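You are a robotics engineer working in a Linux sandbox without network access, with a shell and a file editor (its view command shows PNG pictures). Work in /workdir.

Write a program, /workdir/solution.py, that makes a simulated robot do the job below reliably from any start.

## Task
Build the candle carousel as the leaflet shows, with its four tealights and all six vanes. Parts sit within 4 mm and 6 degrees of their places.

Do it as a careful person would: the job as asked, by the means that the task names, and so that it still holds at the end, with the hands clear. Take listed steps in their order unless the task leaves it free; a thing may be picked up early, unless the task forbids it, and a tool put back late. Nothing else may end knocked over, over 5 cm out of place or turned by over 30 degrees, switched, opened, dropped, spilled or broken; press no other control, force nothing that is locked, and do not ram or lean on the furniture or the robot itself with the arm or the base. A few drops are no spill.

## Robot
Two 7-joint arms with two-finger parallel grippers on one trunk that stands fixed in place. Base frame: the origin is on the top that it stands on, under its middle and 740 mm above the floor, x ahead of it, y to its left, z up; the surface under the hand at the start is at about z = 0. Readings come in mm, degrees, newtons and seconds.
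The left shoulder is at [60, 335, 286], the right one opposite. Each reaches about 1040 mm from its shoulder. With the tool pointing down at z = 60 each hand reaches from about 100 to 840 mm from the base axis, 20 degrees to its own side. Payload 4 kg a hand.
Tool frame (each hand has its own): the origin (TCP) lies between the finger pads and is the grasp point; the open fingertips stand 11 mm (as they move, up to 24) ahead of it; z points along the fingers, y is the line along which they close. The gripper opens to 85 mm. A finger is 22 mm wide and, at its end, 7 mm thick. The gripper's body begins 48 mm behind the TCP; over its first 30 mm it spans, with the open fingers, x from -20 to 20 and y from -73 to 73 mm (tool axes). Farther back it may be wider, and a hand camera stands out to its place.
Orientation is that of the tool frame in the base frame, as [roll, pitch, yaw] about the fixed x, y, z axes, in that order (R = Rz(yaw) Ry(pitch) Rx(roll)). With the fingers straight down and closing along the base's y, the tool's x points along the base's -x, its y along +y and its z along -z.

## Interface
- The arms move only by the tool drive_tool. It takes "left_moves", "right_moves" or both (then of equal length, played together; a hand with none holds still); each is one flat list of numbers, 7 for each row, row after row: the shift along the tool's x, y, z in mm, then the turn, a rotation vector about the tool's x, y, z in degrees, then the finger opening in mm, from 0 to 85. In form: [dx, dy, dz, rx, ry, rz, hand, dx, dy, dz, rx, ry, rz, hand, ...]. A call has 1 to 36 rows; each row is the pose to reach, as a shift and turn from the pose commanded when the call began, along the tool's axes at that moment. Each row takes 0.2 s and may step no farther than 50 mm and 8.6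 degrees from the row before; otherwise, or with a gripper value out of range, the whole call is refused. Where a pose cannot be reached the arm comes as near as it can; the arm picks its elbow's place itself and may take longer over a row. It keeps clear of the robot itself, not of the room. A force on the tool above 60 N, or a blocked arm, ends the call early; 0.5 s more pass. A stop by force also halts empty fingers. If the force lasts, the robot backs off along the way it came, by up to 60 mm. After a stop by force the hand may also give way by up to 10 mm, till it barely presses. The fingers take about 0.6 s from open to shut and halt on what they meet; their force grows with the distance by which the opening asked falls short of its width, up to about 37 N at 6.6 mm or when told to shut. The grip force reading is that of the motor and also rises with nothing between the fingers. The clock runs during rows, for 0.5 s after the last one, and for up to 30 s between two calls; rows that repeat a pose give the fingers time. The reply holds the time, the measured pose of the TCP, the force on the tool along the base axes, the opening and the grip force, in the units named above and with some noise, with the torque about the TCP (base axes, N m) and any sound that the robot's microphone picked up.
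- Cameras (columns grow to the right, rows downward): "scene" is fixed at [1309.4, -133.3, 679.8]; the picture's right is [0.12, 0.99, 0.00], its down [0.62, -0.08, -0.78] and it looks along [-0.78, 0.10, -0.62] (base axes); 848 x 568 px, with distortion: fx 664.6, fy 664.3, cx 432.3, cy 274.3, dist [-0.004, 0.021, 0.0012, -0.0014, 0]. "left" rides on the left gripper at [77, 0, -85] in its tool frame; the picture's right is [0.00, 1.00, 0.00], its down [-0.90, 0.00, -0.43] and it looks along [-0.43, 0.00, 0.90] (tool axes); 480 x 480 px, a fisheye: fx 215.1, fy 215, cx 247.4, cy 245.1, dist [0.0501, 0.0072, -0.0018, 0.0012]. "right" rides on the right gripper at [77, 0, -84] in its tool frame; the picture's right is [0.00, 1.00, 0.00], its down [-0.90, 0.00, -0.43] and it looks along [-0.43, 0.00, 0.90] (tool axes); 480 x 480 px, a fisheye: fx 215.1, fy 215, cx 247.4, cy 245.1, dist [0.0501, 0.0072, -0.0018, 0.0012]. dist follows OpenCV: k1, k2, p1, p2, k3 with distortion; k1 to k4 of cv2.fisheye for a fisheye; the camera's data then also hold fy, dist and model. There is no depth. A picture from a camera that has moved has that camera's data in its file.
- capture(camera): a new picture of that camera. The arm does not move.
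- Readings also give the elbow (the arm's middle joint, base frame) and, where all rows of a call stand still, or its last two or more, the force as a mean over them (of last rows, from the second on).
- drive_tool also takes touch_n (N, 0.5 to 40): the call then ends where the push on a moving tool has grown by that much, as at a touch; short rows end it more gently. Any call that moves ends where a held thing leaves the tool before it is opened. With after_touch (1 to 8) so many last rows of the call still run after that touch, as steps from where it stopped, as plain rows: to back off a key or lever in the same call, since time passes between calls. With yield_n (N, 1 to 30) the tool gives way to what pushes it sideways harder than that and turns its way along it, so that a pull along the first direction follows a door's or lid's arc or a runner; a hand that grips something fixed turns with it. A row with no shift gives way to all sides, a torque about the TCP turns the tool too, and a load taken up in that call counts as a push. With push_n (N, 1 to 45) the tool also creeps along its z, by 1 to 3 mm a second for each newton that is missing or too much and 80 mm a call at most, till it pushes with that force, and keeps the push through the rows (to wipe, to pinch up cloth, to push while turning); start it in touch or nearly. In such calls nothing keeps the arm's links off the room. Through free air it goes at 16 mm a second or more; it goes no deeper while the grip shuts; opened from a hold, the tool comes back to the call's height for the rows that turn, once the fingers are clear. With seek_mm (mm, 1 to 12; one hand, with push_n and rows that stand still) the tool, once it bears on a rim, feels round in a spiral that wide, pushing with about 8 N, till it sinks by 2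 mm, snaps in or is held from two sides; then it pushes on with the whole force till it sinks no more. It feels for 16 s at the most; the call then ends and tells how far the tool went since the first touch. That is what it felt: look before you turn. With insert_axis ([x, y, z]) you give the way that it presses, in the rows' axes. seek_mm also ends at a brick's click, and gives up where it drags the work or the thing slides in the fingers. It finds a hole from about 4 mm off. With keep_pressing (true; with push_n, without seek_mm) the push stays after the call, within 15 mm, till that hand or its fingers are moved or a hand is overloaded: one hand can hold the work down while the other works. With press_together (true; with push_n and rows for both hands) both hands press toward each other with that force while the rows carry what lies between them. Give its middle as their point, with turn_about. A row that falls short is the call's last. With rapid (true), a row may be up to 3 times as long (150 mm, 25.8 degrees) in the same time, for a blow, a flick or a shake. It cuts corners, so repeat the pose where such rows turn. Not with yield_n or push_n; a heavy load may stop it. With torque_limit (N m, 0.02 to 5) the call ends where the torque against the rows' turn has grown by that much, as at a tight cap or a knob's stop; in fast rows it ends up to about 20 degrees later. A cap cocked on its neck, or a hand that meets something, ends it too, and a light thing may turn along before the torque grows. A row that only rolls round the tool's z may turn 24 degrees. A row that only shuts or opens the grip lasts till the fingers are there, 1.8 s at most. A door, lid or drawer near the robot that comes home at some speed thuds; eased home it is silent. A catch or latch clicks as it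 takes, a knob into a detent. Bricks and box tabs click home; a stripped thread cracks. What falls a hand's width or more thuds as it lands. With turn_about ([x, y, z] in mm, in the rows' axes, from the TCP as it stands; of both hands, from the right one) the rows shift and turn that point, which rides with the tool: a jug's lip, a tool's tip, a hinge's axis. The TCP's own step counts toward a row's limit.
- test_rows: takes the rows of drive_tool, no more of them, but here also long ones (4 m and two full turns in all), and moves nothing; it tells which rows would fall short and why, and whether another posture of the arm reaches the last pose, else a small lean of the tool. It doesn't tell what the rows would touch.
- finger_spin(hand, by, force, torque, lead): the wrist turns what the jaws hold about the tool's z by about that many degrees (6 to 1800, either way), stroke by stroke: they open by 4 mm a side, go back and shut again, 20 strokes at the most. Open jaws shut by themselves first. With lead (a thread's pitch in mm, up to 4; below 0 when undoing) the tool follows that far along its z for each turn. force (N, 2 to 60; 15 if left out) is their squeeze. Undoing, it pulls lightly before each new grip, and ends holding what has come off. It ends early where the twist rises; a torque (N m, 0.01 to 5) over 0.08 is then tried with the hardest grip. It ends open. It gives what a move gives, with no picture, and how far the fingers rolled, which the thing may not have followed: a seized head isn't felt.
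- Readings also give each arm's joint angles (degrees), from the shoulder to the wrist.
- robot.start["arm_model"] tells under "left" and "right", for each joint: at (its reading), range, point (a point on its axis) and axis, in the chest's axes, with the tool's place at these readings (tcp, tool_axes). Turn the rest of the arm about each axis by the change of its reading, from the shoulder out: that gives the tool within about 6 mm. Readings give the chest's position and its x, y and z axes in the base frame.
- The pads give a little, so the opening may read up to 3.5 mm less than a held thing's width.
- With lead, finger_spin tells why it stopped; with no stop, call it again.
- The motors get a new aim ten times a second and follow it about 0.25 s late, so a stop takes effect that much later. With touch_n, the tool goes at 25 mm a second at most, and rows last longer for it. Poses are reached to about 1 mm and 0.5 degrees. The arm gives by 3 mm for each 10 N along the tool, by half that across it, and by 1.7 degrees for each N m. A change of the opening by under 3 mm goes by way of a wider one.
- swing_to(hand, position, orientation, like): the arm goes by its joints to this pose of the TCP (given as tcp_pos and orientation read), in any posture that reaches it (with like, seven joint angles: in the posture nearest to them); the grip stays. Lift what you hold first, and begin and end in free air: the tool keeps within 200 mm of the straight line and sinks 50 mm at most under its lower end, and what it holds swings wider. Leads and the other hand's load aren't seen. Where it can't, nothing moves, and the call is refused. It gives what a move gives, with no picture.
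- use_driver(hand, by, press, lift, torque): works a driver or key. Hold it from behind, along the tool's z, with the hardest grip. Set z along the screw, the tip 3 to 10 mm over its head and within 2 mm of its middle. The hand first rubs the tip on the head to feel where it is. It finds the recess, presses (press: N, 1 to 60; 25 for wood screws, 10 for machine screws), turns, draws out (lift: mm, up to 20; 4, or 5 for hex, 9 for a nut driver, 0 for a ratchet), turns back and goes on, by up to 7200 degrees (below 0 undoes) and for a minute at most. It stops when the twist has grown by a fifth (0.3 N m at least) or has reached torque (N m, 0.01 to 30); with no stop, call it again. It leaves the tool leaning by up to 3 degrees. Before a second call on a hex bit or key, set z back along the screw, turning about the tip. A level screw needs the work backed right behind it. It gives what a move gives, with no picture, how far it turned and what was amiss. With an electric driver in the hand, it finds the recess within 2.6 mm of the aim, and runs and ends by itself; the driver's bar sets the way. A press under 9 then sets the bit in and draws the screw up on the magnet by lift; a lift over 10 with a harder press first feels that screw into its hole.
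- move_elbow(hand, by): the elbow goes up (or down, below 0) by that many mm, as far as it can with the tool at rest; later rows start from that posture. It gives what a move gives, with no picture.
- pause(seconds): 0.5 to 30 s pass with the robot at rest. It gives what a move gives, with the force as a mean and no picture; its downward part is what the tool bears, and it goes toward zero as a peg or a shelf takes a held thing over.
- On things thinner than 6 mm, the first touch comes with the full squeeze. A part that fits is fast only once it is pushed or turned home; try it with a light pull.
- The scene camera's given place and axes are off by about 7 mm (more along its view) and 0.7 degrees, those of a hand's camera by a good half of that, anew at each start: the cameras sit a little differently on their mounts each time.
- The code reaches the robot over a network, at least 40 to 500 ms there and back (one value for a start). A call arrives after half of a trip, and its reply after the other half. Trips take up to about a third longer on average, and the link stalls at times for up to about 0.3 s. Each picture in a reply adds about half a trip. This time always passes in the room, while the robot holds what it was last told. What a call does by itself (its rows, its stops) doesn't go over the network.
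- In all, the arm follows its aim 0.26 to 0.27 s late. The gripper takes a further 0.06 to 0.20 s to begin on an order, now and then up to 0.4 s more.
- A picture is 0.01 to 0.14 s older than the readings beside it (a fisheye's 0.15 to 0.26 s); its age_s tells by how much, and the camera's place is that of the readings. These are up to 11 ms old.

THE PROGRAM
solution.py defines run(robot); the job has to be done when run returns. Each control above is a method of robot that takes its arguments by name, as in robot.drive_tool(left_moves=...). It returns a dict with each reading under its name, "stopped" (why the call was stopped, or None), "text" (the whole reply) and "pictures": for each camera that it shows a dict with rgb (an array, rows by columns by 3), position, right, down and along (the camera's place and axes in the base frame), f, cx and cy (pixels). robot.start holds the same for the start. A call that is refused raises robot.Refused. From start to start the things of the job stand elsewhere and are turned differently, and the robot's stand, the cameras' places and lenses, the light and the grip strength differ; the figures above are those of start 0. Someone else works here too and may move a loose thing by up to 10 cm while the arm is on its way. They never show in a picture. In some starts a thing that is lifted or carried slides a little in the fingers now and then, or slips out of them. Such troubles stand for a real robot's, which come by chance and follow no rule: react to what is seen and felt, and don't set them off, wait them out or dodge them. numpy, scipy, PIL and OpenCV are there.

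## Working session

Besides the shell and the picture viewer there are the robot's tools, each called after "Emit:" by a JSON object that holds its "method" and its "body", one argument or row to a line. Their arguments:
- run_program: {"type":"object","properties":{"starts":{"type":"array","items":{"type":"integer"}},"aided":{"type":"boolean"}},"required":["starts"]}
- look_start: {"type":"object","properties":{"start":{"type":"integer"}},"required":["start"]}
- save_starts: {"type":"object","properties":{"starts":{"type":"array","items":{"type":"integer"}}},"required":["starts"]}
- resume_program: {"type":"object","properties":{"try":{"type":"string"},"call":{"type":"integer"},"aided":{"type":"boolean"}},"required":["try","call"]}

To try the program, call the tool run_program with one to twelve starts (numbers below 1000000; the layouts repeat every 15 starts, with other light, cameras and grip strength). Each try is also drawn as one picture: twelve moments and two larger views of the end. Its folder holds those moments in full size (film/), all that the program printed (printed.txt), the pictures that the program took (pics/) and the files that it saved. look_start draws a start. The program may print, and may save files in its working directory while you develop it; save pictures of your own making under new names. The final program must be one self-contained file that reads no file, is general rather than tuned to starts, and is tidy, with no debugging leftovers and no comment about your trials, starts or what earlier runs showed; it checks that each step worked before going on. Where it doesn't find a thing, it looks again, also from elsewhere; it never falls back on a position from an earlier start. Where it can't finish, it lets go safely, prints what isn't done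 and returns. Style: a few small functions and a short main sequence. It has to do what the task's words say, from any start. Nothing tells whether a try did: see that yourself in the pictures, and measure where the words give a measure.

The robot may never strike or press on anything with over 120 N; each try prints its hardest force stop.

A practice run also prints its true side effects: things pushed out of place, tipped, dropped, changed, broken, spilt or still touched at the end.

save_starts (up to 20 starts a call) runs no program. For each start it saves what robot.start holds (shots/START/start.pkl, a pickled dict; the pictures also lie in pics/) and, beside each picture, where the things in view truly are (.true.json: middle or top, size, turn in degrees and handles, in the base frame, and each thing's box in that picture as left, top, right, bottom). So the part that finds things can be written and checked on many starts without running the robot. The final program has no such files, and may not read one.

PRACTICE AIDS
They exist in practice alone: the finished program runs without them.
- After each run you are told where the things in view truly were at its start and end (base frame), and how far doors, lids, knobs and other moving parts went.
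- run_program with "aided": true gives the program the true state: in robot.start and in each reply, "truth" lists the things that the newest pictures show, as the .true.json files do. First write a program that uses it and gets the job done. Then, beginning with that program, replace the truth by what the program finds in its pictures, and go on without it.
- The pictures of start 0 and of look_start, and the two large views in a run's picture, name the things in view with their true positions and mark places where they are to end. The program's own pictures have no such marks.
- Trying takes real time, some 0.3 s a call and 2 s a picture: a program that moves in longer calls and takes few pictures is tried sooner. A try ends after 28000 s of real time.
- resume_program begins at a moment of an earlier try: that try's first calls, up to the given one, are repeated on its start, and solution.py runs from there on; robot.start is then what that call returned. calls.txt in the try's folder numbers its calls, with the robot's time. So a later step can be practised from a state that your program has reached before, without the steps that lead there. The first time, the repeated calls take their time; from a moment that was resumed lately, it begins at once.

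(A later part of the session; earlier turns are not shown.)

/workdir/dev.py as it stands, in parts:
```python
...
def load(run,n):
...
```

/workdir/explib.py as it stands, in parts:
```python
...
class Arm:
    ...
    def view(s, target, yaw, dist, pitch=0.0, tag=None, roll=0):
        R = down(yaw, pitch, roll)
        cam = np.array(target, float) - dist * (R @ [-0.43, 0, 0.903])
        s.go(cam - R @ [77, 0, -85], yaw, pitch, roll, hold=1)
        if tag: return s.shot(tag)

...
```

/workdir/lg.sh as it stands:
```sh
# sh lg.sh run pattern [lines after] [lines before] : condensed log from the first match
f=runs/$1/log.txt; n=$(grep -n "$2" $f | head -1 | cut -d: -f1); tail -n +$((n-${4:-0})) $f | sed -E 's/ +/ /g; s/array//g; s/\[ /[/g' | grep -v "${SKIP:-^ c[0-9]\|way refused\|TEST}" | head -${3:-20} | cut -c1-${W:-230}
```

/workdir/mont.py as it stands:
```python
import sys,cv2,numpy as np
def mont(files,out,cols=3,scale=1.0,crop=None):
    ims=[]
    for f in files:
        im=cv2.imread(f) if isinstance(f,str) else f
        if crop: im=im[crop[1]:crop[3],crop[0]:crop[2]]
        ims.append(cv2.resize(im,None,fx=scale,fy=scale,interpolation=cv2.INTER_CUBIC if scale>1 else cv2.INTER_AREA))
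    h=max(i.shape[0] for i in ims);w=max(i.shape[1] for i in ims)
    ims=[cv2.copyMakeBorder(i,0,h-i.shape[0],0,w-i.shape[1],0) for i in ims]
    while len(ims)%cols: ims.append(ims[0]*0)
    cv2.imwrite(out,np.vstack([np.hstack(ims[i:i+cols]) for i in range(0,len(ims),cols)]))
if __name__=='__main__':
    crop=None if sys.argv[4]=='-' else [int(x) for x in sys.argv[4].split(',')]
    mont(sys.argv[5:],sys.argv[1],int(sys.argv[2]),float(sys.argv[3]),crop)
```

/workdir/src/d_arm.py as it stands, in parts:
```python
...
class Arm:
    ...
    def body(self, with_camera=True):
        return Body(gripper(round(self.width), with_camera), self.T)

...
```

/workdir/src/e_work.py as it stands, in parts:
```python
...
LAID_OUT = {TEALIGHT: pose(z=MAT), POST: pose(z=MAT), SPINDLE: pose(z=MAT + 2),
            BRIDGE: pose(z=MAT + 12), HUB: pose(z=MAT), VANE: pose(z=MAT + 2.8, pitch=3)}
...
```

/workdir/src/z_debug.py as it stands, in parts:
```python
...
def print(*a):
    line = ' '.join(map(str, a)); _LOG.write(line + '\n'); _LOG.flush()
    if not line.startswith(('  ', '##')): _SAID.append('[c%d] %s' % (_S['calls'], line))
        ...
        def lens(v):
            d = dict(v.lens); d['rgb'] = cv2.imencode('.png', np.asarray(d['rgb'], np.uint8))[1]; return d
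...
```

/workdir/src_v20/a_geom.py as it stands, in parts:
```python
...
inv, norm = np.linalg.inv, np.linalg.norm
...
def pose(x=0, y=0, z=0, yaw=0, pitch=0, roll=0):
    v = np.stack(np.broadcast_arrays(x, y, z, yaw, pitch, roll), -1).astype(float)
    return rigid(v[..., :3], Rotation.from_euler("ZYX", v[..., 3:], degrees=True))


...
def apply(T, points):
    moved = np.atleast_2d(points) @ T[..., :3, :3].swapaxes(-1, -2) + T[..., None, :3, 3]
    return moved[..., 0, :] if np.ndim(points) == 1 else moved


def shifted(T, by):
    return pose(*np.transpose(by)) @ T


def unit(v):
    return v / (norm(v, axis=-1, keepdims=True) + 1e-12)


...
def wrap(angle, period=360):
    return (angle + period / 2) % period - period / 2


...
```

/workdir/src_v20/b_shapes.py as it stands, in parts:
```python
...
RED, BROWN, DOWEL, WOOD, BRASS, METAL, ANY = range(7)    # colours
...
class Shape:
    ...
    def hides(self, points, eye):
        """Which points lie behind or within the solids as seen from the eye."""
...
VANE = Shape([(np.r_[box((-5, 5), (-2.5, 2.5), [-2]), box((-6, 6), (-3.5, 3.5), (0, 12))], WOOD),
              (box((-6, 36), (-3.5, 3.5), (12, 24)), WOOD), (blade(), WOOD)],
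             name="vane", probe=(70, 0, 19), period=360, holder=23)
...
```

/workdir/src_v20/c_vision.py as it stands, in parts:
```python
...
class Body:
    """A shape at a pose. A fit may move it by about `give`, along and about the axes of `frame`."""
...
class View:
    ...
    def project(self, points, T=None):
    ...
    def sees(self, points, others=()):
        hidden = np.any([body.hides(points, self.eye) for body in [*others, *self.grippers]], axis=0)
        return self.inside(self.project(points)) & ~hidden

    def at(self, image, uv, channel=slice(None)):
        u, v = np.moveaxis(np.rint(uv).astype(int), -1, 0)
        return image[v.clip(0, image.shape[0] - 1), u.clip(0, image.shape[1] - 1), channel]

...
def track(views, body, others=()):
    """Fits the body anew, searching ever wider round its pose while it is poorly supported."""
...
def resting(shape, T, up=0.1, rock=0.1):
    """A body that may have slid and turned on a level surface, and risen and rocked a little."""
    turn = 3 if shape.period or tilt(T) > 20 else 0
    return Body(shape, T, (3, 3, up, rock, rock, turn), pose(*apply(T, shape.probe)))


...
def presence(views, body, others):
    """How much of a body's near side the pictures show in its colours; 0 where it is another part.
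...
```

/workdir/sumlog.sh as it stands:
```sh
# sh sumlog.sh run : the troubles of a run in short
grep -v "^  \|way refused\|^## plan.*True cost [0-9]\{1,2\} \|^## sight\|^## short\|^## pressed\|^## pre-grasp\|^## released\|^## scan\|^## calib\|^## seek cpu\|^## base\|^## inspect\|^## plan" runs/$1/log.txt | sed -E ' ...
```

Emit:
{"method": "run_program", "body": {
  "starts": [210,212,214,216,218,220,221,222,223,224],
  "aided": false
}}

```text
start 210: the program ran to its end; ended at 1195 s after 665 calls; force stops 0; side effects: none; picture: runs/021_start210/film.png
truly, at the start (base frame, mm): carousel base middle [489.0, 20.0, 21.0], turned 144.0 degrees; carousel vane middle [827.0, -200.0, 22.0], turned -36.0 degrees; carousel vane middle [800.0, -238.0, 22.0], turned -36.0 degrees; carousel vane middle [773.0, -275.0, 22.0], turned -36.0 degrees; carousel vane middle [747.0, -312.0, 22.0], turned -36.0 degrees; carousel vane middle [720.0, -350.0, 22.0], turned -36.0 degrees; carousel vane middle [693.0, -387.0, 22.0], turned -36.0 degrees; carousel tealight middle [731.0, -143.0, 17.0], turned 144.0 degrees; carousel tealight middle [690.0, -200.0, 17.0], turned 144.0 degrees; carousel tealight middle [649.0, -257.0, 17.0], turned 144.0 degrees; carousel tealight middle [608.0, -314.0, 17.0], turned 144.0 degrees; carousel post middle [147.0, 175.0, 81.0], turned 150.0 degrees; carousel post middle [185.0, 240.0, 81.0], turned 150.0 degrees; carousel spindle middle [228.0, 134.0, 96.0], turned 150.0 degrees; carousel bridge middle [369.0, 220.0, 27.0], turned -120.0 degrees; carousel hub middle [290.0, 283.0, 32.0], turned 150.0 degrees
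truly, at the end (base frame, mm): carousel base middle [489.0, 20.0, 21.0], turned 144.0 degrees; carousel vane middle [435.0, 58.0, 192.0], turned 144.0 degrees; carousel vane middle [544.0, -19.0, 192.0], turned -36.0 degrees; carousel vane middle [429.0, -8.0, 192.0], turned -156.0 degrees; carousel vane middle [550.0, 47.0, 192.0], turned 24.0 degrees; carousel vane middle [483.0, -47.0, 192.0], turned -96.0 degrees; carousel vane middle [496.0, 86.0, 192.0], turned 84.0 degrees; carousel tealight middle [496.0, -56.0, 28.0], turned -176.0 degrees; carousel tealight middle [483.0, 95.0, 28.0], turned 4.0 degrees; carousel tealight middle [564.0, 38.0, 28.0], turned -26.0 degrees; carousel tealight middle [417.0, 1.0, 28.0], turned 19.0 degrees; carousel post middle [537.0, -14.0, 92.0], turned -65.0 degrees; carousel post middle [442.0, 53.0, 92.0], turned -18.0 degrees; carousel spindle middle [490.0, 20.0, 107.0], turned -65.0 degrees; carousel bridge middle [490.0, 20.0, 154.0], turned -35.0 degrees; carousel hub middle [490.0, 20.0, 195.0], turned -96.0 degrees
 | sim 1194 real 1753

start 212: the program ran to its end; ended at 1560 s after 825 calls; force stops 0; side effects: none; picture: runs/021_start212/film.png
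truly, at the start (base frame, mm): carousel base middle [494.0, -39.0, 21.0], turned 133.0 degrees; carousel vane middle [822.0, -198.0, 22.0], turned -42.0 degrees; carousel vane middle [791.0, -232.0, 22.0], turned -42.0 degrees; carousel vane middle [760.0, -266.0, 22.0], turned -42.0 degrees; carousel vane middle [729.0, -300.0, 22.0], turned -42.0 degrees; carousel vane middle [699.0, -334.0, 22.0], turned -42.0 degrees; carousel vane middle [668.0, -368.0, 22.0], turned -42.0 degrees; carousel tealight middle [733.0, -130.0, 17.0], turned 138.0 degrees; carousel tealight middle [686.0, -182.0, 17.0], turned 138.0 degrees; carousel tealight middle [639.0, -234.0, 17.0], turned 138.0 degrees; carousel tealight middle [592.0, -286.0, 17.0], turned 138.0 degrees; carousel post middle [172.0, 154.0, 81.0], turned 151.0 degrees; carousel post middle [209.0, 219.0, 81.0], turned 151.0 degrees; carousel spindle middle [253.0, 114.0, 96.0], turned 151.0 degrees; carousel bridge middle [394.0, 201.0, 27.0], turned -119.0 degrees; carousel hub middle [315.0, 263.0, 32.0], turned 151.0 degrees
truly, at the end (base frame, mm): carousel base middle [494.0, -39.0, 21.0], turned 133.0 degrees; carousel vane middle [438.0, -3.0, 192.0], turned 148.0 degrees; carousel vane middle [551.0, -74.0, 192.0], turned -32.0 degrees; carousel vane middle [435.0, -69.0, 192.0], turned -152.0 degrees; carousel vane middle [553.0, -8.0, 192.0], turned 28.0 degrees; carousel vane middle [497.0, 28.0, 192.0], turned 88.0 degrees; carousel vane middle [492.0, -105.0, 192.0], turned -92.0 degrees; carousel tealight middle [504.0, 36.0, 28.0], turned 166.0 degrees; carousel tealight middle [485.0, -114.0, 28.0], turned 177.0 degrees; carousel tealight middle [419.0, -43.0, 28.0], turned 151.0 degrees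; carousel tealight middle [570.0, -35.0, 28.0], turned -164.0 degrees; carousel post middle [534.0, -81.0, 92.0], turned -75.0 degrees; carousel post middle [455.0, 4.0, 92.0], turned -76.0 degrees; carousel spindle middle [494.0, -39.0, 107.0], turned -16.0 degrees; carousel bridge middle [494.0, -38.0, 154.0], turned 133.0 degrees; carousel hub middle [494.0, -39.0, 195.0], turned -32.0 degrees
[c134] the fingers missed the tealight; [c541] the vane slipped out of the fingers; [c624] the fingers met something beside the vane; [c650] the fingers met something beside the vane | sim 1560 real 2503

start 214: the program ran to its end; ended at 1894 s after 1004 calls; force stops 0; side effects: none; picture: runs/021_start214/film.png
truly, at the start (base frame, mm): carousel base middle [503.0, -26.0, 21.0], turned 152.0 degrees; carousel vane middle [819.0, -199.0, 22.0], turned -51.0 degrees; carousel vane middle [783.0, -228.0, 22.0], turned -51.0 degrees; carousel vane middle [747.0, -257.0, 22.0], turned -51.0 degrees; carousel vane middle [712.0, -286.0, 22.0], turned -51.0 degrees; carousel vane middle [676.0, -315.0, 22.0], turned -51.0 degrees; carousel vane middle [640.0, -345.0, 22.0], turned -51.0 degrees; carousel tealight middle [740.0, -119.0, 17.0], turned 129.0 degrees; carousel tealight middle [686.0, -163.0, 17.0], turned 129.0 degrees; carousel tealight middle [632.0, -207.0, 17.0], turned 129.0 degrees; carousel tealight middle [578.0, -252.0, 17.0], turned 129.0 degrees; carousel post middle [181.0, 167.0, 81.0], turned 142.0 degrees; carousel post middle [227.0, 226.0, 81.0], turned 142.0 degrees; carousel spindle middle [255.0, 116.0, 96.0], turned 142.0 degrees; carousel bridge middle [407.0, 181.0, 27.0], turned -128.0 degrees; carousel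 hub middle [337.0, 254.0, 32.0], turned 142.0 degrees
truly, at the end (base frame, mm): carousel base middle [503.0, -26.0, 21.0], turned 152.0 degrees; carousel vane middle [437.0, -18.0, 192.0], turned 173.0 degrees; carousel vane middle [570.0, -35.0, 192.0], turned -7.0 degrees; carousel vane middle [463.0, -80.0, 192.0], turned -127.0 degrees; carousel vane middle [544.0, 27.0, 192.0], turned 53.0 degrees; carousel vane middle [478.0, 35.0, 192.0], turned 113.0 degrees; carousel vane middle [529.0, -88.0, 192.0], turned -67.0 degrees; carousel tealight middle [488.0, 49.0, 28.0], turned -5.0 degrees; carousel tealight middle [574.0, 3.0, 28.0], turned 130.0 degrees; carousel tealight middle [519.0, -100.0, 28.0], turned 176.0 degrees; carousel tealight middle [433.0, -54.0, 28.0], turned 161.0 degrees; carousel post middle [554.0, -54.0, 92.0], turned -68.0 degrees; carousel post middle [452.0, 1.0, 92.0], turned 13.0 degrees; carousel spindle middle [503.0, -26.0, 107.0], turned 33.0 degrees; carousel bridge middle [503.0, -26.0, 154.0], turned -28.0 degrees; carousel hub middle [504.0, -27.0, 195.0], turned -67.0 degrees
[c125] the fingers missed the tealight; [c644] the vane does not go in; [c652] the right hand met something on its way down; [c690] the left hand finds no way; [c698] the fingers met something beside the vane; [c776] the vane slipped out of the fingers; [c779] the right hand was held up on its way; [c843] the left hand finds no way | sim 1893 real 2882

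start 216: the program ran to its end; ended at 933 s after 534 calls; force stops 0; side effects: none; picture: runs/021_start216/film.png
truly, at the start (base frame, mm): carousel base middle [534.0, 25.0, 21.0], turned 137.0 degrees; carousel vane middle [836.0, -213.0, 22.0], turned -48.0 degrees; carousel vane middle [802.0, -244.0, 22.0], turned -48.0 degrees; carousel vane middle [768.0, -275.0, 22.0], turned -48.0 degrees; carousel vane middle [734.0, -306.0, 22.0], turned -48.0 degrees; carousel vane middle [700.0, -337.0, 22.0], turned -48.0 degrees; carousel vane middle [666.0, -368.0, 22.0], turned -48.0 degrees; carousel tealight middle [754.0, -137.0, 17.0], turned 132.0 degrees; carousel tealight middle [702.0, -184.0, 17.0], turned 132.0 degrees; carousel tealight middle [650.0, -231.0, 17.0], turned 132.0 degrees; carousel tealight middle [598.0, -278.0, 17.0], turned 132.0 degrees; carousel post middle [139.0, 209.0, 81.0], turned 140.0 degrees; carousel post middle [188.0, 267.0, 81.0], turned 140.0 degrees; carousel spindle middle [211.0, 155.0, 96.0], turned 140.0 degrees; carousel bridge middle [366.0, 214.0, 27.0], turned -130.0 degrees; carousel hub middle [299.0, 290.0, 32.0], turned 140.0 degrees
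truly, at the end (base frame, mm): carousel base middle [534.0, 25.0, 21.0], turned 137.0 degrees; carousel vane middle [593.0, -5.0, 192.0], turned -26.0 degrees; carousel vane middle [474.0, 54.0, 192.0], turned 154.0 degrees; carousel vane middle [529.0, 91.0, 192.0], turned 94.0 degrees; carousel vane middle [538.0, -42.0, 192.0], turned -86.0 degrees; carousel vane middle [478.0, -12.0, 192.0], turned -146.0 degrees; carousel vane middle [589.0, 62.0, 192.0], turned 34.0 degrees; carousel tealight middle [538.0, 100.0, 28.0], turned -1.0 degrees; carousel tealight middle [531.0, -51.0, 28.0], turned 164.0 degrees; carousel tealight middle [459.0, 16.0, 28.0], turned -166.0 degrees; carousel tealight middle [609.0, 34.0, 28.0], turned -1.0 degrees; carousel post middle [576.0, -15.0, 92.0], turned -82.0 degrees; carousel post middle [491.0, 65.0, 92.0], turned -22.0 degrees; carousel spindle middle [534.0, 25.0, 107.0], turned -54.0 degrees; carousel bridge middle [534.0, 25.0, 154.0], turned -43.0 degrees; carousel hub middle [534.0, 25.0, 195.0], turned -26.0 degrees
 | sim 933 real 1488

start 218: the program ran to its end; ended at 1947 s after 548 calls; force stops 0; side effects: none; picture: runs/021_start218/film.png
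truly, at the start (base frame, mm): carousel base middle [522.0, -5.0, 21.0], turned 129.0 degrees; carousel vane middle [832.0, -197.0, 22.0], turned -49.0 degrees; carousel vane middle [797.0, -227.0, 22.0], turned -49.0 degrees; carousel vane middle [762.0, -257.0, 22.0], turned -49.0 degrees; carousel vane middle [727.0, -288.0, 22.0], turned -49.0 degrees; carousel vane middle [693.0, -318.0, 22.0], turned -49.0 degrees; carousel vane middle [658.0, -348.0, 22.0], turned -49.0 degrees; carousel tealight middle [751.0, -119.0, 17.0], turned 131.0 degrees; carousel tealight middle [698.0, -165.0, 17.0], turned 131.0 degrees; carousel tealight middle [645.0, -211.0, 17.0], turned 131.0 degrees; carousel tealight middle [592.0, -257.0, 17.0], turned 131.0 degrees; carousel post middle [178.0, 195.0, 81.0], turned 133.0 degrees; carousel post middle [233.0, 246.0, 81.0], turned 133.0 degrees; carousel spindle middle [243.0, 133.0, 96.0], turned 133.0 degrees; carousel bridge middle [404.0, 173.0, 27.0], turned -137.0 degrees; carousel hub middle [347.0, 257.0, 32.0], turned 133.0 degrees
truly, at the end (base frame, mm): carousel base middle [522.0, -5.0, 21.0], turned 129.0 degrees; carousel vane middle [832.0, -197.0, 22.0], turned -49.0 degrees; carousel vane middle [797.0, -227.0, 22.0], turned -49.0 degrees; carousel vane middle [762.0, -257.0, 22.0], turned -49.0 degrees; carousel vane middle [727.0, -288.0, 22.0], turned -49.0 degrees; carousel vane middle [693.0, -318.0, 22.0], turned -49.0 degrees; carousel vane middle [658.0, -348.0, 22.0], turned -49.0 degrees; carousel tealight middle [751.0, -119.0, 17.0], turned 131.0 degrees; carousel tealight middle [698.0, -165.0, 17.0], turned 131.0 degrees; carousel tealight middle [658.0, -239.0, 17.0], turned 135.0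 degrees; carousel tealight middle [592.0, -257.0, 17.0], turned 131.0 degrees; carousel post middle [178.0, 195.0, 81.0], turned 133.0 degrees; carousel post middle [233.0, 246.0, 81.0], turned 133.0 degrees; carousel spindle middle [243.0, 133.0, 96.0], turned 133.0 degrees; carousel bridge middle [404.0, 173.0, 27.0], turned -137.0 degrees; carousel hub middle [347.0, 257.0, 32.0], turned 133.0 degrees
           ^^^^^
  File "solution.py", line 997, in lookouts
    travel(bench, arm, T)
    ~~~~~~^^^^^^^^^^^^^^^
  File "solution.py", line 945, in travel
    poses = plan_way(bench, arm, T)
  File "solution.py", line 934, in plan_way
    if arm.reaches(np.r_[poses, T[None]]):
       ~~~~~~~~~~~^^^^^^^^^^^^^^^^^^^^^^^
  File "solution.py", line 715, in reaches
    return "fall short" not in self.robot.test_rows(**self.rows(some))["text"]
                               ~~~~~~~~~~~~~~~~~~~~^^^^^^^^^^^^^^^^^^^
  File "solution.py", line 1634, in call
    if time.time() - _S['t0'] > _CAP: raise RuntimeError('CAP')
                                      ^^^^^^^^^^^^^^^^^^^^^^^^^
RuntimeError: CAP
 | sim 1947 real 4553

start 220: the program ran to its end; ended at 1046 s after 640 calls; force stops 0; side effects: none; picture: runs/021_start220/film.png
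truly, at the start (base frame, mm): carousel base middle [444.0, 19.0, 21.0], turned 102.0 degrees; carousel vane middle [826.0, -182.0, 22.0], turned -45.0 degrees; carousel vane middle [794.0, -215.0, 22.0], turned -45.0 degrees; carousel vane middle [762.0, -248.0, 22.0], turned -45.0 degrees; carousel vane middle [729.0, -280.0, 22.0], turned -45.0 degrees; carousel vane middle [697.0, -313.0, 22.0], turned -45.0 degrees; carousel vane middle [664.0, -346.0, 22.0], turned -45.0 degrees; carousel tealight middle [740.0, -111.0, 17.0], turned 135.0 degrees; carousel tealight middle [691.0, -160.0, 17.0], turned 135.0 degrees; carousel tealight middle [642.0, -210.0, 17.0], turned 135.0 degrees; carousel tealight middle [592.0, -260.0, 17.0], turned 135.0 degrees; carousel post middle [133.0, 233.0, 81.0], turned 140.0 degrees; carousel post middle [182.0, 290.0, 81.0], turned 140.0 degrees; carousel spindle middle [205.0, 179.0, 96.0], turned 140.0 degrees; carousel bridge middle [360.0, 238.0, 27.0], turned -130.0 degrees; carousel hub middle [293.0, 314.0, 32.0], turned 140.0 degrees
truly, at the end (base frame, mm): carousel base middle [444.0, 19.0, 21.0], turned 102.0 degrees; carousel vane middle [386.0, 53.0, 192.0], turned 150.0 degrees; carousel vane middle [501.0, -15.0, 192.0], turned -30.0 degrees; carousel vane middle [385.0, -13.0, 192.0], turned -150.0 degrees; carousel vane middle [502.0, 52.0, 192.0], turned 30.0 degrees; carousel vane middle [444.0, 86.0, 192.0], turned 90.0 degrees; carousel vane middle [443.0, -47.0, 192.0], turned -90.0 degrees; carousel tealight middle [397.0, -41.0, 28.0], turned -18.0 degrees; carousel tealight middle [377.0, 55.0, 28.0], turned 20.0 degrees; carousel tealight middle [511.0, -16.0, 28.0], turned -18.0 degrees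; carousel tealight middle [490.0, 80.0, 28.0], turned -33.0 degrees; carousel post middle [432.0, 76.0, 92.0], turned -103.0 degrees; carousel post middle [456.0, -37.0, 92.0], turned -120.0 degrees; carousel spindle middle [444.0, 19.0, 107.0], turned -102.0 degrees; carousel bridge middle [444.0, 19.0, 154.0], turned -78.0 degrees; carousel hub middle [443.0, 19.0, 195.0], turned -90.0 degrees
[c123] the fingers missed the tealight | sim 1046 real 1590

start 221: the program ran to its end; ended at 941 s after 591 calls; force stops 0; side effects: none; picture: runs/021_start221/film.png
truly, at the start (base frame, mm): carousel base middle [509.0, -17.0, 21.0], turned 122.0 degrees; carousel vane middle [834.0, -208.0, 22.0], turned -53.0 degrees; carousel vane middle [797.0, -235.0, 22.0], turned -53.0 degrees; carousel vane middle [760.0, -263.0, 22.0], turned -53.0 degrees; carousel vane middle [723.0, -290.0, 22.0], turned -53.0 degrees; carousel vane middle [686.0, -317.0, 22.0], turned -53.0 degrees; carousel vane middle [649.0, -345.0, 22.0], turned -53.0 degrees; carousel tealight middle [759.0, -124.0, 17.0], turned 127.0 degrees; carousel tealight middle [703.0, -166.0, 17.0], turned 127.0 degrees; carousel tealight middle [647.0, -208.0, 17.0], turned 127.0 degrees; carousel tealight middle [590.0, -249.0, 17.0], turned 127.0 degrees; carousel post middle [182.0, 170.0, 81.0], turned 141.0 degrees; carousel post middle [230.0, 228.0, 81.0], turned 141.0 degrees; carousel spindle middle [255.0, 117.0, 96.0], turned 141.0 degrees; carousel bridge middle [409.0, 178.0, 27.0], turned -129.0 degrees; carousel hub middle [341.0, 253.0, 32.0], turned 141.0 degrees
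truly, at the end (base frame, mm): carousel base middle [509.0, -17.0, 21.0], turned 122.0 degrees; carousel vane middle [451.0, 14.0, 192.0], turned 152.0 degrees; carousel vane middle [568.0, -48.0, 192.0], turned -28.0 degrees; carousel vane middle [453.0, -52.0, 192.0], turned -148.0 degrees; carousel vane middle [566.0, 19.0, 192.0], turned 32.0 degrees; carousel vane middle [507.0, 50.0, 192.0], turned 92.0 degrees; carousel vane middle [512.0, -83.0, 192.0], turned -88.0 degrees; carousel tealight middle [435.0, -6.0, 28.0], turned -37.0 degrees; carousel tealight middle [485.0, -88.0, 28.0], turned 159.0 degrees; carousel tealight middle [584.0, -28.0, 28.0], turned 173.0 degrees; carousel tealight middle [533.0, 55.0, 28.0], turned 173.0 degrees; carousel post middle [540.0, -66.0, 92.0], turned -84.0 degrees; carousel post middle [479.0, 33.0, 92.0], turned -52.0 degrees; carousel spindle middle [509.0, -17.0, 107.0], turned -21.0 degrees; carousel bridge middle [509.0, -17.0, 154.0], turned 122.0 degrees; carousel hub middle [510.0, -17.0, 195.0], turned -148.0 degrees
 | sim 941 real 1438

start 222: the program ran to its end; ended at 1063 s after 646 calls; force stops 0; side effects: none; picture: runs/021_start222/film.png
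truly, at the start (base frame, mm): carousel base middle [493.0, -5.0, 21.0], turned 165.0 degrees; carousel vane middle [818.0, -212.0, 22.0], turned -46.0 degrees; carousel vane middle [784.0, -244.0, 22.0], turned -46.0 degrees; carousel vane middle [751.0, -276.0, 22.0], turned -46.0 degrees; carousel vane middle [718.0, -308.0, 22.0], turned -46.0 degrees; carousel vane middle [685.0, -339.0, 22.0], turned -46.0 degrees; carousel vane middle [652.0, -371.0, 22.0], turned -46.0 degrees; carousel tealight middle [733.0, -138.0, 17.0], turned 134.0 degrees; carousel tealight middle [683.0, -187.0, 17.0], turned 134.0 degrees; carousel tealight middle [632.0, -235.0, 17.0], turned 134.0 degrees; carousel tealight middle [582.0, -284.0, 17.0], turned 134.0 degrees; carousel post middle [177.0, 229.0, 81.0], turned 133.0 degrees; carousel post middle [232.0, 280.0, 81.0], turned 133.0 degrees; carousel spindle middle [241.0, 166.0, 96.0], turned 133.0 degrees; carousel bridge middle [402.0, 205.0, 27.0], turned -137.0 degrees; carousel hub middle [346.0, 289.0, 32.0], turned 133.0 degrees
truly, at the end (base frame, mm): carousel base middle [493.0, -5.0, 21.0], turned 165.0 degrees; carousel vane middle [434.0, 25.0, 192.0], turned 153.0 degrees; carousel vane middle [552.0, -36.0, 192.0], turned -27.0 degrees; carousel vane middle [437.0, -42.0, 192.0], turned -147.0 degrees; carousel vane middle [549.0, 31.0, 192.0], turned 33.0 degrees; carousel vane middle [489.0, 61.0, 192.0], turned 93.0 degrees; carousel vane middle [497.0, -72.0, 192.0], turned -87.0 degrees; carousel tealight middle [431.0, -48.0, 28.0], turned 134.0 degrees; carousel tealight middle [555.0, 38.0, 28.0], turned -45.0 degrees; carousel tealight middle [525.0, -74.0, 28.0], turned 14.0 degrees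; carousel tealight middle [461.0, 64.0, 28.0], turned 14.0 degrees; carousel post middle [437.0, 10.0, 92.0], turned -48.0 degrees; carousel post middle [549.0, -20.0, 92.0], turned -62.0 degrees; carousel spindle middle [493.0, -5.0, 107.0], turned 73.0 degrees; carousel bridge middle [493.0, -6.0, 154.0], turned -15.0 degrees; carousel hub middle [493.0, -5.0, 195.0], turned -27.0 degrees
 | sim 1062 real 1640

start 223: the program ran to its end; ended at 931 s after 587 calls; force stops 0; side effects: none; picture: runs/021_start223/film.png
truly, at the start (base frame, mm): carousel base middle [530.0, 5.0, 21.0], turned 135.0 degrees; carousel vane middle [798.0, -143.0, 22.0], turned -29.0 degrees; carousel vane middle [776.0, -183.0, 22.0], turned -29.0 degrees; carousel vane middle [754.0, -223.0, 22.0], turned -29.0 degrees; carousel vane middle [732.0, -264.0, 22.0], turned -29.0 degrees; carousel vane middle [709.0, -304.0, 22.0], turned -29.0 degrees; carousel vane middle [687.0, -344.0, 22.0], turned -29.0 degrees; carousel tealight middle [696.0, -98.0, 17.0], turned 151.0 degrees; carousel tealight middle [662.0, -159.0, 17.0], turned 151.0 degrees; carousel tealight middle [628.0, -220.0, 17.0], turned 151.0 degrees; carousel tealight middle [594.0, -281.0, 17.0], turned 151.0 degrees; carousel post middle [151.0, 193.0, 81.0], turned 147.0 degrees; carousel post middle [192.0, 256.0, 81.0], turned 147.0 degrees; carousel spindle middle [229.0, 148.0, 96.0], turned 147.0 degrees; carousel bridge middle [376.0, 226.0, 27.0], turned -123.0 degrees; carousel hub middle [300.0, 293.0, 32.0], turned 147.0 degrees
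truly, at the end (base frame, mm): carousel base middle [530.0, 5.0, 21.0], turned 135.0 degrees; carousel vane middle [486.0, 54.0, 192.0], turned 132.0 degrees; carousel vane middle [574.0, -45.0, 192.0], turned -48.0 degrees; carousel vane middle [595.0, 17.0, 192.0], turned 12.0 degrees; carousel vane middle [464.0, -9.0, 192.0], turned -168.0 degrees; carousel vane middle [551.0, 67.0, 192.0], turned 72.0 degrees; carousel vane middle [509.0, -59.0, 192.0], turned -108.0 degrees; carousel tealight middle [523.0, -70.0, 28.0], turned -14.0 degrees; carousel tealight middle [536.0, 80.0, 28.0], turned -14.0 degrees; carousel tealight middle [605.0, 12.0, 28.0], turned 16.0 degrees; carousel tealight middle [454.0, -2.0, 28.0], turned 32.0 degrees; carousel post middle [571.0, -36.0, 92.0], turned -77.0 degrees; carousel post middle [488.0, 46.0, 92.0], turned -3.0 degrees; carousel spindle middle [530.0, 5.0, 107.0], turned -47.0 degrees; carousel bridge middle [530.0, 5.0, 154.0], turned -45.0 degrees; carousel hub middle [530.0, 4.0, 195.0], turned -108.0 degrees
 | sim 931 real 1511

start 224: the program ran to its end; ended at 1005 s after 583 calls; force stops 0; side effects: none; picture: runs/021_start224/film.png
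truly, at the start (base frame, mm): carousel base middle [485.0, 74.0, 21.0], turned 129.0 degrees; carousel vane middle [848.0, -223.0, 22.0], turned -52.0 degrees; carousel vane middle [812.0, -252.0, 22.0], turned -52.0 degrees; carousel vane middle [776.0, -280.0, 22.0], turned -52.0 degrees; carousel vane middle [740.0, -308.0, 22.0], turned -52.0 degrees; carousel vane middle [704.0, -337.0, 22.0], turned -52.0 degrees; carousel vane middle [667.0, -365.0, 22.0], turned -52.0 degrees; carousel tealight middle [772.0, -142.0, 17.0], turned 128.0 degrees; carousel tealight middle [717.0, -185.0, 17.0], turned 128.0 degrees; carousel tealight middle [662.0, -228.0, 17.0], turned 128.0 degrees; carousel tealight middle [606.0, -271.0, 17.0], turned 128.0 degrees; carousel post middle [117.0, 229.0, 81.0], turned 137.0 degrees; carousel post middle [168.0, 284.0, 81.0], turned 137.0 degrees; carousel spindle middle [187.0, 172.0, 96.0], turned 137.0 degrees; carousel bridge middle [344.0, 224.0, 27.0], turned -133.0 degrees; carousel hub middle [281.0, 303.0, 32.0], turned 137.0 degrees
truly, at the end (base frame, mm): carousel base middle [485.0, 74.0, 21.0], turned 129.0 degrees; carousel vane middle [550.0, 87.0, 192.0], turned 10.0 degrees; carousel vane middle [419.0, 63.0, 192.0], turned -170.0 degrees; carousel vane middle [507.0, 137.0, 192.0], turned 70.0 degrees; carousel vane middle [462.0, 12.0, 192.0], turned -110.0 degrees; carousel vane middle [528.0, 24.0, 192.0], turned -50.0 degrees; carousel vane middle [442.0, 126.0, 192.0], turned 130.0 degrees; carousel tealight middle [561.0, 72.0, 28.0], turned -28.0 degrees; carousel tealight middle [470.0, 0.0, 28.0], turned -28.0 degrees; carousel tealight middle [410.0, 77.0, 28.0], turned 2.0 degrees; carousel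 tealight middle [500.0, 148.0, 28.0], turned 2.0 degrees; carousel post middle [521.0, 29.0, 92.0], turned -94.0 degrees; carousel post middle [449.0, 120.0, 92.0], turned -5.0 degrees; carousel spindle middle [485.0, 74.0, 107.0], turned -18.0 degrees; carousel bridge middle [485.0, 74.0, 154.0], turned 128.0 degrees; carousel hub middle [485.0, 75.0, 195.0], turned -170.0 degrees
 | sim 1005 real 1559
```

```bash
cd /workdir; sed -E 's/ +/ /g' runs/021_start218/log.txt | grep -v "^ c\|ELBOW" | cut -c1-330 | head -42 | uniq -c | sed -E 's/^ +1 //'
```

```text
## base [n1] | base (522.7 -1.8 -2.0 | 129.4 -0.0 -0.2) s0.98
## calibrate (-1.9 -2.0 -2.2 | 0.2 0.0 0.0) [n2] | base (524.0 -4.7 -0.2 | 129.2 0.0 -0.0) s0.95
## scan [n3] | hub (348.3 256.5 8.9 | 13.5 0.0 0.1) s0.95
## scan [n4] | bridge (404.9 173.1 21.1 | 42.9 -0.1 0.3) s0.92
## scan [n5] | spindle (244.8 133.0 11.0 | 0.0 -0.0 -0.0) s0.83
## scan [n6] | post (180.2 195.6 9.0 | 0.0 -0.0 -0.0) s0.81 | post (235.4 246.1 9.0 | 0.0 -0.0 -0.0) s0.75
## calibrate (1.3 -0.9 1.0 | 0.2 -0.2 -0.2) [n7] | base (522.8 -5.4 0.3 | 129.4 0.0 -0.0) s0.89
## scan [n8] | tealight (645.5 -211.8 9.1 | 0.0 0.1 0.2) s0.91 | tealight (750.8 -119.6 9.0 | -0.0 -0.0 0.0) s0.90 | tealight (592.9 -257.8 9.0 | -0.0 -0.0 0.0) s0.86 | tealight (698.1 -166.1 9.0 | 0.0 -0.0 -0.1) s0.79
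## scan [n9]
## scan [n10]
## CHECKPOINT call 93: 
## locate [n11] | vane (596.7 -97.3 7.2 | 52.7 3.9 -0.5) s0.56 | vane (622.1 -68.7 26.6 | -133.7 2.3 133.0) s0.49 UNKNOWN 
## locate [n12] UNKNOWN 
## locate [n13] UNKNOWN 
## locate [n14] UNKNOWN 
## locate [n15] UNKNOWN 
## locate [n16] | vane (619.1 -304.8 26.9 | 34.2 -1.6 172.2) s0.47 | vane (621.8 -68.2 26.2 | -133.1 1.9 132.9) s0.45 UNKNOWN 
## locate [n17] UNKNOWN 
## locate [n18] UNKNOWN 
## locate [n19] UNKNOWN 
## locate [n20] UNKNOWN 
## seek cpu 725
## locate [n21] | vane (596.1 -100.2 8.9 | 55.2 5.4 -0.5) s0.52 | vane (546.8 -103.5 8.6 | 44.9 -8.2 90.9) s0.46 UNKNOWN 
## locate [n22] UNKNOWN 
## locate [n23] UNKNOWN 
## locate [n24] UNKNOWN 
## locate [n25] UNKNOWN 
## locate [n26] | vane (578.3 -90.0 13.6 | 62.4 5.4 67.4) s0.48 | vane (683.0 -248.8 33.1 | 33.6 -0.0 178.5) s0.47 UNKNOWN 
## locate [n27] UNKNOWN 
## locate [n28] UNKNOWN 
## locate [n29] UNKNOWN 
## locate [n30] UNKNOWN 
## seek cpu 659
## locate [n31] | vane (621.9 -69.2 26.6 | -133.5 2.3 133.8) s0.49 | vane (583.9 -106.2 11.0 | 72.6 -1.5 57.3) s0.46 UNKNOWN 
## locate [n32] UNKNOWN 
## locate [n33] UNKNOWN 
## locate [n34] UNKNOWN 
## locate [n35] UNKNOWN 
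## locate [n36] | vane (692.6 -263.6 26.3 | -134.6 1.5 132.8) s0.45 | vane (587.6 -98.1 8.4 | 45.7 4.1 -0.4) s0.43 UNKNOWN 
## locate [n37] UNKNOWN 
## locate [n38] UNKNOWN 
## locate [n39] UNKNOWN 
```

```bash
cd /workdir; for s in 212 214; do W=70 sh sumlog.sh 021_start$s | cut -c1-1700; done; SKIP='xxx' W=170 sh lg.sh 021_start220 "missed" 7 6
```

```text
CHECKPOINT call 85: ;CK121t;fingers missed tealight;L[n14] | tealight (738 -160 9 | -144 2 1) s0.85;CK188t;CK209t;CK231t;CK289p;CK321p;CK345s;CK390b;CK420h;CK467v;CK500v;CK528v;vane slipped out of fingers;L[n51] | vane (699 -143 10 | -75 10 -29) s0.67 | vane (698 -144 16 | -;L[n52] | vane (700 -144 10 | -77 3 -30) s0.76;L[n54] | vane (644 -41 -0 | -53 4 -29) s0.78;fingers met something beside vane;L[n56] | vane (644 -41 0 | -53 3 -29) s0.81;fingers met something beside vane;L[n58] | vane (644 -41 0 | -53 5 -30) s0.79;CK733v;CK771v;CK809v;
CHECKPOINT call 87: ;CK113t;fingers missed tealight;L[n14];L[n15];CK181t;L[n19] | tealight (749 -125 5 | -0 -0 0) s0.86;L[n20] | tealight (748 -126 9 | 0 1 -0) s0.83;CK245t;CK268t;CK324p;CK362p;CK394s;CK431b;CK462h;CK492v;CK523v;CK555v;vane does not go in;right hand met something on its way down;L[n58] | vane (663 -151 13 | 83 15 -33) s0.75;left hand finds no way;fingers met something beside vane;L[n60] | vane (663 -151 12 | 83 14 -34) s0.77;L[n62] | vane (559 -228 11 | 110 14 -34) s0.84;vane slipped out of fingers;right hand was held up on its way;L[n64] | vane (330 255 12 | -81 10 -31) s0.91 | vane (343 257 23 | -82;L[n65] | vane (329 255 10 | -81 8 -33) s0.91;left hand finds no way;CK925v;CK956v;CK988v;
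 c118 t242/389 r n7 d[0. 0. 28.] p[690.7 -160.1 39.3] o[-45.1 0.2 0.3] F[-1.1 0.1 0.3] w53.4 j12,61,-7,54,6,64,116 e485 touch_n=4 
 c119 t242/390 r n1 d[-0.2 0.2 0.5] p[690.8 -160. 39.5] o[-45.1 0.2 0.3] F[0.7 -1.2 -0.1] w53.4 j12,61,-7,54,6,64,116 e485 touch_n=4 
 c120 t243/391 r n1 d[-0.2 0.1 0.6] p[690.9 -160.2 38.5] o[-45.1 0.2 0.3] F[0.7 -0.2 0.2] w53.4 j12,61,-7,54,6,63,116 e486 touch_n=4 
 c121 t245/392 r n1 d[0. -0. 0.] p[690.9 -160.2 38.5] o[-45.1 0.2 0.3] F[0.5 0.7 0.2] w0.1 j12,61,-7,54,6,63,116 e486 
 c122 t246/393 r n1 d[0. -0. 0.] p[690.9 -160.2 38.5] o[-45.1 0.2 0.3] F[-0.1 -0.3 -0.4] w53.7 j12,61,-7,54,6,63,116 e486 
 c123 t248/394 r n5 d[0.4 -0.3 -41.1] p[690.9 -158.9 80.5] o[-45.1 0.2 0.3] F[0.5 -0.7 0.3] w53.7 j12,59,-7,52,6,68,116 e502 
the fingers missed the tealight
```

```bash
cd /workdir; sed -n 20,60p dev.py | cut -c1-200; cat t_scan.py | cut -c1-200; cat > t.py <<'EOF'
from dev import *
ims=[]
for n in (9,10):
    d=pickle.load(open('runs/021_start218/n%03d.pkl'%n,'rb'))
    for lens,*_ in d['views'][:3 if n==9 else 0] or d['views'][-1:]: ims.append(cv2.imdecode(lens['rgb'],1)[:,:,::-1])
cv2.imwrite('v/a.png',np.vstack([np.hstack(ims[:2]),np.hstack(ims[2:])]))
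EOF
python3 t.py
```

```text
SHAPES={s.name:s for s in (BASE,POST,TEALIGHT,SPINDLE,BRIDGE,HUB,VANE,COLUMN)}
def load(run,n):
    f=glob.glob('/workdir/runs/%s/n%03d.pkl'%('%03d_*'%run if isinstance(run,int) else run,n))[0]
    d=pickle.load(open(f,'rb'));views=[]
    for lens,hand,T,gr in d['views']:
        if lens['rgb'].ndim<3: lens['rgb']=cv2.imdecode(lens['rgb'],1)
        v=View(lens,hand,np.eye(4));v.T=T;v.grippers=[Body(gripper(*a),G) for a,G in gr];views.append(v)
    d['views']=views
    d['bodies']=[Body(SHAPES[n],T,g,f) for n,T,g,f in d['bodies']]
    d['others']=[Body(SHAPES[n],T) for n,T in d['others']]
    return d
def tile(ims,cols,out):
    h=max(i.shape[0] for i in ims);w=max(i.shape[1] for i in ims)
    rows=-(-len(ims)//cols);M=np.zeros((rows*h,cols*w,3),np.uint8)
    for k,i in enumerate(ims): M[k//cols*h:k//cols*h+i.shape[0],k%cols*w:k%cols*w+i.shape[1]]=i
    cv2.imwrite(out,M)
def show(run,ns,out='v/a.png',size=500,which=slice(0,1),cols=None):
    ims=[]
    for n in ns:
        d=load(run,n)
        for v in d['views']:
            sel=d['bodies'][which]
            ims.append(overlay(v,sel,d['others']+[b for b in d['bodies'] if b not in sel],size=size,pad=16))
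    tile(ims,cols or min(len(ims),3),out)
def note(text,views=None,bodies=(),*a):
    if text=='found' and bodies: print('     ',' | '.join('s%.2f %s'%(b.support,ppose(b.T)) for b in bodies))
from dev import *
import sys,time,json,os
def truth(start):
    t=json.load(open(glob.glob('shots/%d/pics/*scene*.true.json'%(start%15))[0]));return t if isinstance(t,list) else t['things']
for run in sys.argv[1:]:
    st=int(run.split('start')[1]);tr=truth(st)
    cols=[Body(COLUMN,pose(*xy)) for xy in ((0,0),(60,335),(60,-335))]
    for f in sorted(glob.glob('runs/%s/n0[01]*.pkl'%run)):
        n=int(f[-7:-4]);d=load(run,n)
        if d["text"]!="scan" or not d["bodies"] or os.environ.get("ONLY",d["bodies"][0].shape.name)!=d["bodies"][0].shape.name: continue
        sh=d['bodies'][0].shape;t=time.time()
        pt=(700,-220) if sh in (TEALIGHT,VANE) else (250,220)
        fs=find(d['views'],sh,[LAID_OUT[sh]],spots_round(pt,260),d['others']+cols,COUNTS[sh]+1,0.3)
        print(run,n,sh.name,'%.0fs'%(time.time()-t),end=' ')
        for b in fs:
            c=min((np.array(x['centre'])-b.middle for x in tr if x['name'].endswith(sh.name)),key=norm)
            print('%.2f%s'%(b.merit,'' if norm(c)<5 else '?' if norm(c)<15 else 'X'),end=' ')
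        print()
```

View /workdir/v/a.png

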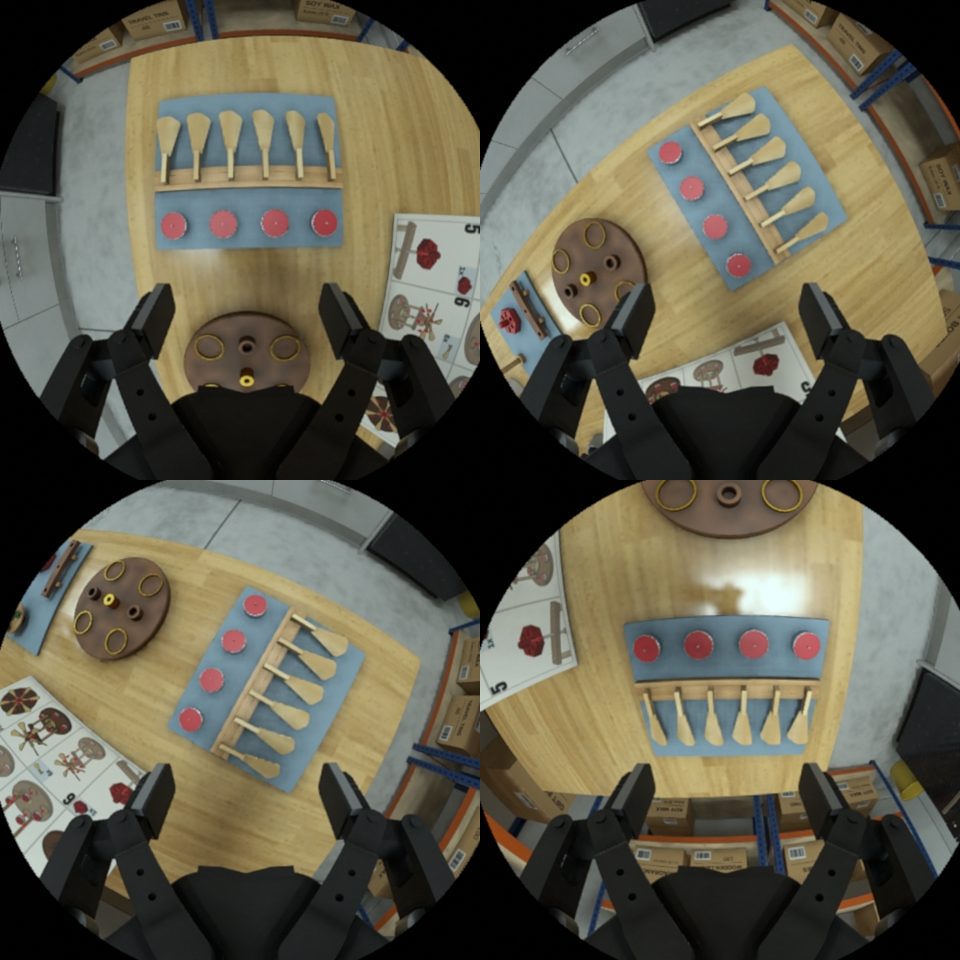

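```bash
cd /workdir; cat > t.py <<'EOF'
from dev import *
import sys,os
def hsv(view,body,hue,others=()):
    sh=body.shape; k=(sh.patch_hue==hue)&((unit(apply(inv(body.T),view.eye)-sh.patches)*sh.patch_normal).sum(1)>.5)
    p=apply(body.T,sh.patches[k]); p=p[view.sees(p)&~body.hides(p,view.eye)]
    return view.at(view.rgb,view.project(p))
def H(c):
    c=np.median(np.vstack(c),axis=0); h=cv2.cvtColor(np.float32(c[None,None]/255),cv2.COLOR_RGB2HSV)[0,0]; return 'h%2.0f s%.2f v%.2f rg%.2f gb%.2f'%(wrap(h[0]),h[1],h[2],c[0]/c[1],c[1]/c[2])
d=load('021_start218',9)
V=[Body(VANE,shifted(T,(np.array([x,y,0])-apply(T,VANE.middle))*[1,1,0])) for x,y in ((832,-197),(797,-227),(762,-257),(727,-288),(693,-318),(658,-348)) for T in [pose(yaw=-49)@LAID_OUT[VANE]]]
for b in V:
    b=track(d['views'],resting(VANE,b.T)); print('%.2f %.2f %.2f;'%(b.support,b.all_round,presence(d['views'],b,[])),end=' ')
print()
for run in sorted(glob.glob('runs/021_*')+glob.glob('runs/01[89]_*')+glob.glob('runs/020_*')):
    run=run[5:]
    try: c=load(run,7); d=load(run,9); t=load(run,8)
    except Exception: continue
    if not c['text'].startswith('calib') or d['text']!='scan': continue
    print(run[:3],run[-3:],'base',H([hsv(v,c['bodies'][0],BROWN) for v in c['views']]),'| vane',H([hsv(v,b,WOOD) for v in d['views'] for b in d['bodies'] or V]),'| wax',H([hsv(v,b,RED) for v in t['views'] for b in t['bodies']])[:3],' '.join(re.findall(r' s(0\.\d+)',next(l for l in open('runs/%s/log.txt'%run) if '[n9]' in l))[::5]) if (re:=__import__('re')) else '')
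EOF
OMP_NUM_THREADS=1 python3 t.py
```

```text
0.60 0.58 0.34; 0.77 0.71 0.38; 0.63 0.58 0.30; 0.58 0.55 0.25; 0.53 0.49 0.26; 0.75 0.72 0.42; 
018 108 base h26 s0.49 v0.47 rg1.38 gb1.41 | vane h36 s0.43 v0.88 rg1.20 gb1.46 | wax h 4 0.90 0.84
018 109 base h25 s0.44 v0.40 rg1.34 gb1.33 | vane h36 s0.40 v0.76 rg1.19 gb1.39 | wax h 0 0.91 0.83
018 111 base h25 s0.45 v0.39 rg1.36 gb1.35 | vane h36 s0.43 v0.76 rg1.21 gb1.45 | wax h 2 0.92 0.85
018 114 base h25 s0.53 v0.40 rg1.45 gb1.48 | vane h33 s0.48 v0.78 rg1.28 gb1.51 | wax h 3 0.93 0.86
018 116 base h26 s0.43 v0.43 rg1.33 gb1.32 | vane h38 s0.39 v0.78 rg1.17 gb1.40 | wax h 1 0.93 0.85
019 100 base h26 s0.47 v0.43 rg1.36 gb1.38 | vane h36 s0.43 v0.80 rg1.21 gb1.45 | wax h 3 0.94 0.85
019 101 base h25 s0.44 v0.43 rg1.35 gb1.33 | vane h35 s0.40 v0.85 rg1.20 gb1.39 | wax h 0 0.89 0.79
019 102 base h24 s0.45 v0.41 rg1.37 gb1.33 | vane h36 s0.42 v0.82 rg1.21 gb1.44 | wax h 2 0.93 0.82
019 104 base h26 s0.43 v0.38 rg1.33 gb1.33 | vane h39 s0.42 v0.74 rg1.17 gb1.46 | wax h-1 0.93
019 105 base h24 s0.48 v0.42 rg1.41 gb1.36 | vane h34 s0.44 v0.78 rg1.24 gb1.45 | wax h 2 0.95 0.85
019 107 base h27 s0.45 v0.45 rg1.33 gb1.36 | vane h37 s0.42 v0.87 rg1.19 gb1.45 | wax h 3 0.94 0.82
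020 120 base h25 s0.49 v0.42 rg1.40 gb1.40 | vane h34 s0.45 v0.78 rg1.25 gb1.47 | wax h 3 0.90 0.81
020 123 base h24 s0.47 v0.43 rg1.39 gb1.36 | vane h35 s0.43 v0.82 rg1.22 gb1.45 | wax h 2 0.90 0.80
020 126 base h27 s0.42 v0.42 rg1.31 gb1.33 | vane h40 s0.38 v0.75 rg1.14 gb1.41 | wax h 1 0.86 0.75
020 128 base h26 s0.44 v0.41 rg1.33 gb1.34 | vane h36 s0.40 v0.78 rg1.19 gb1.40 | wax h 1 0.86 0.75
020 131 base h24 s0.49 v0.42 rg1.41 gb1.38 | vane h34 s0.44 v0.80 rg1.23 gb1.46 | wax h 2 0.88 0.76
020 134 base h26 s0.46 v0.41 rg1.35 gb1.37 | vane h36 s0.42 v0.72 rg1.20 gb1.43 | wax h 1 0.82 0.71
021 210 base h23 s0.43 v0.42 rg1.35 gb1.30 | vane h34 s0.42 v0.82 rg1.22 gb1.41 | wax h 0 0.89 0.81
021 212 base h25 s0.46 v0.43 rg1.36 gb1.36 | vane h34 s0.42 v0.83 rg1.22 gb1.42 | wax h 2 0.83 0.72
021 214 base h24 s0.43 v0.44 rg1.35 gb1.30 | vane h35 s0.41 v0.86 rg1.20 gb1.40 | wax h 0 0.86 0.73
021 216 base h25 s0.51 v0.46 rg1.41 gb1.44 | vane h36 s0.45 v0.87 rg1.23 gb1.50 | wax h 4 0.86 0.74
021 218 base h31 s0.34 v0.38 rg1.20 gb1.27 | vane h47 s0.30 v0.68 rg1.07 gb1.34 | wax h-4 
021 220 base h23 s0.46 v0.44 rg1.40 gb1.33 | vane h34 s0.45 v0.83 rg1.24 gb1.45 | wax h 2 0.90 0.83
021 221 base h25 s0.47 v0.38 rg1.38 gb1.37 | vane h35 s0.44 v0.80 rg1.22 gb1.47 | wax h 2 0.90 0.80
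021 222 base h24 s0.48 v0.49 rg1.40 gb1.38 | vane h34 s0.44 v0.85 rg1.24 gb1.45 | wax h 2 0.85 0.75
021 223 base h26 s0.48 v0.45 rg1.37 gb1.41 | vane h37 s0.44 v0.81 rg1.20 gb1.48 | wax h 3 0.78 0.72
021 224 base h24 s0.46 v0.41 rg1.38 gb1.33 | vane h35 s0.41 v0.76 rg1.20 gb1.40 | wax h 0 0.81 0.73
```

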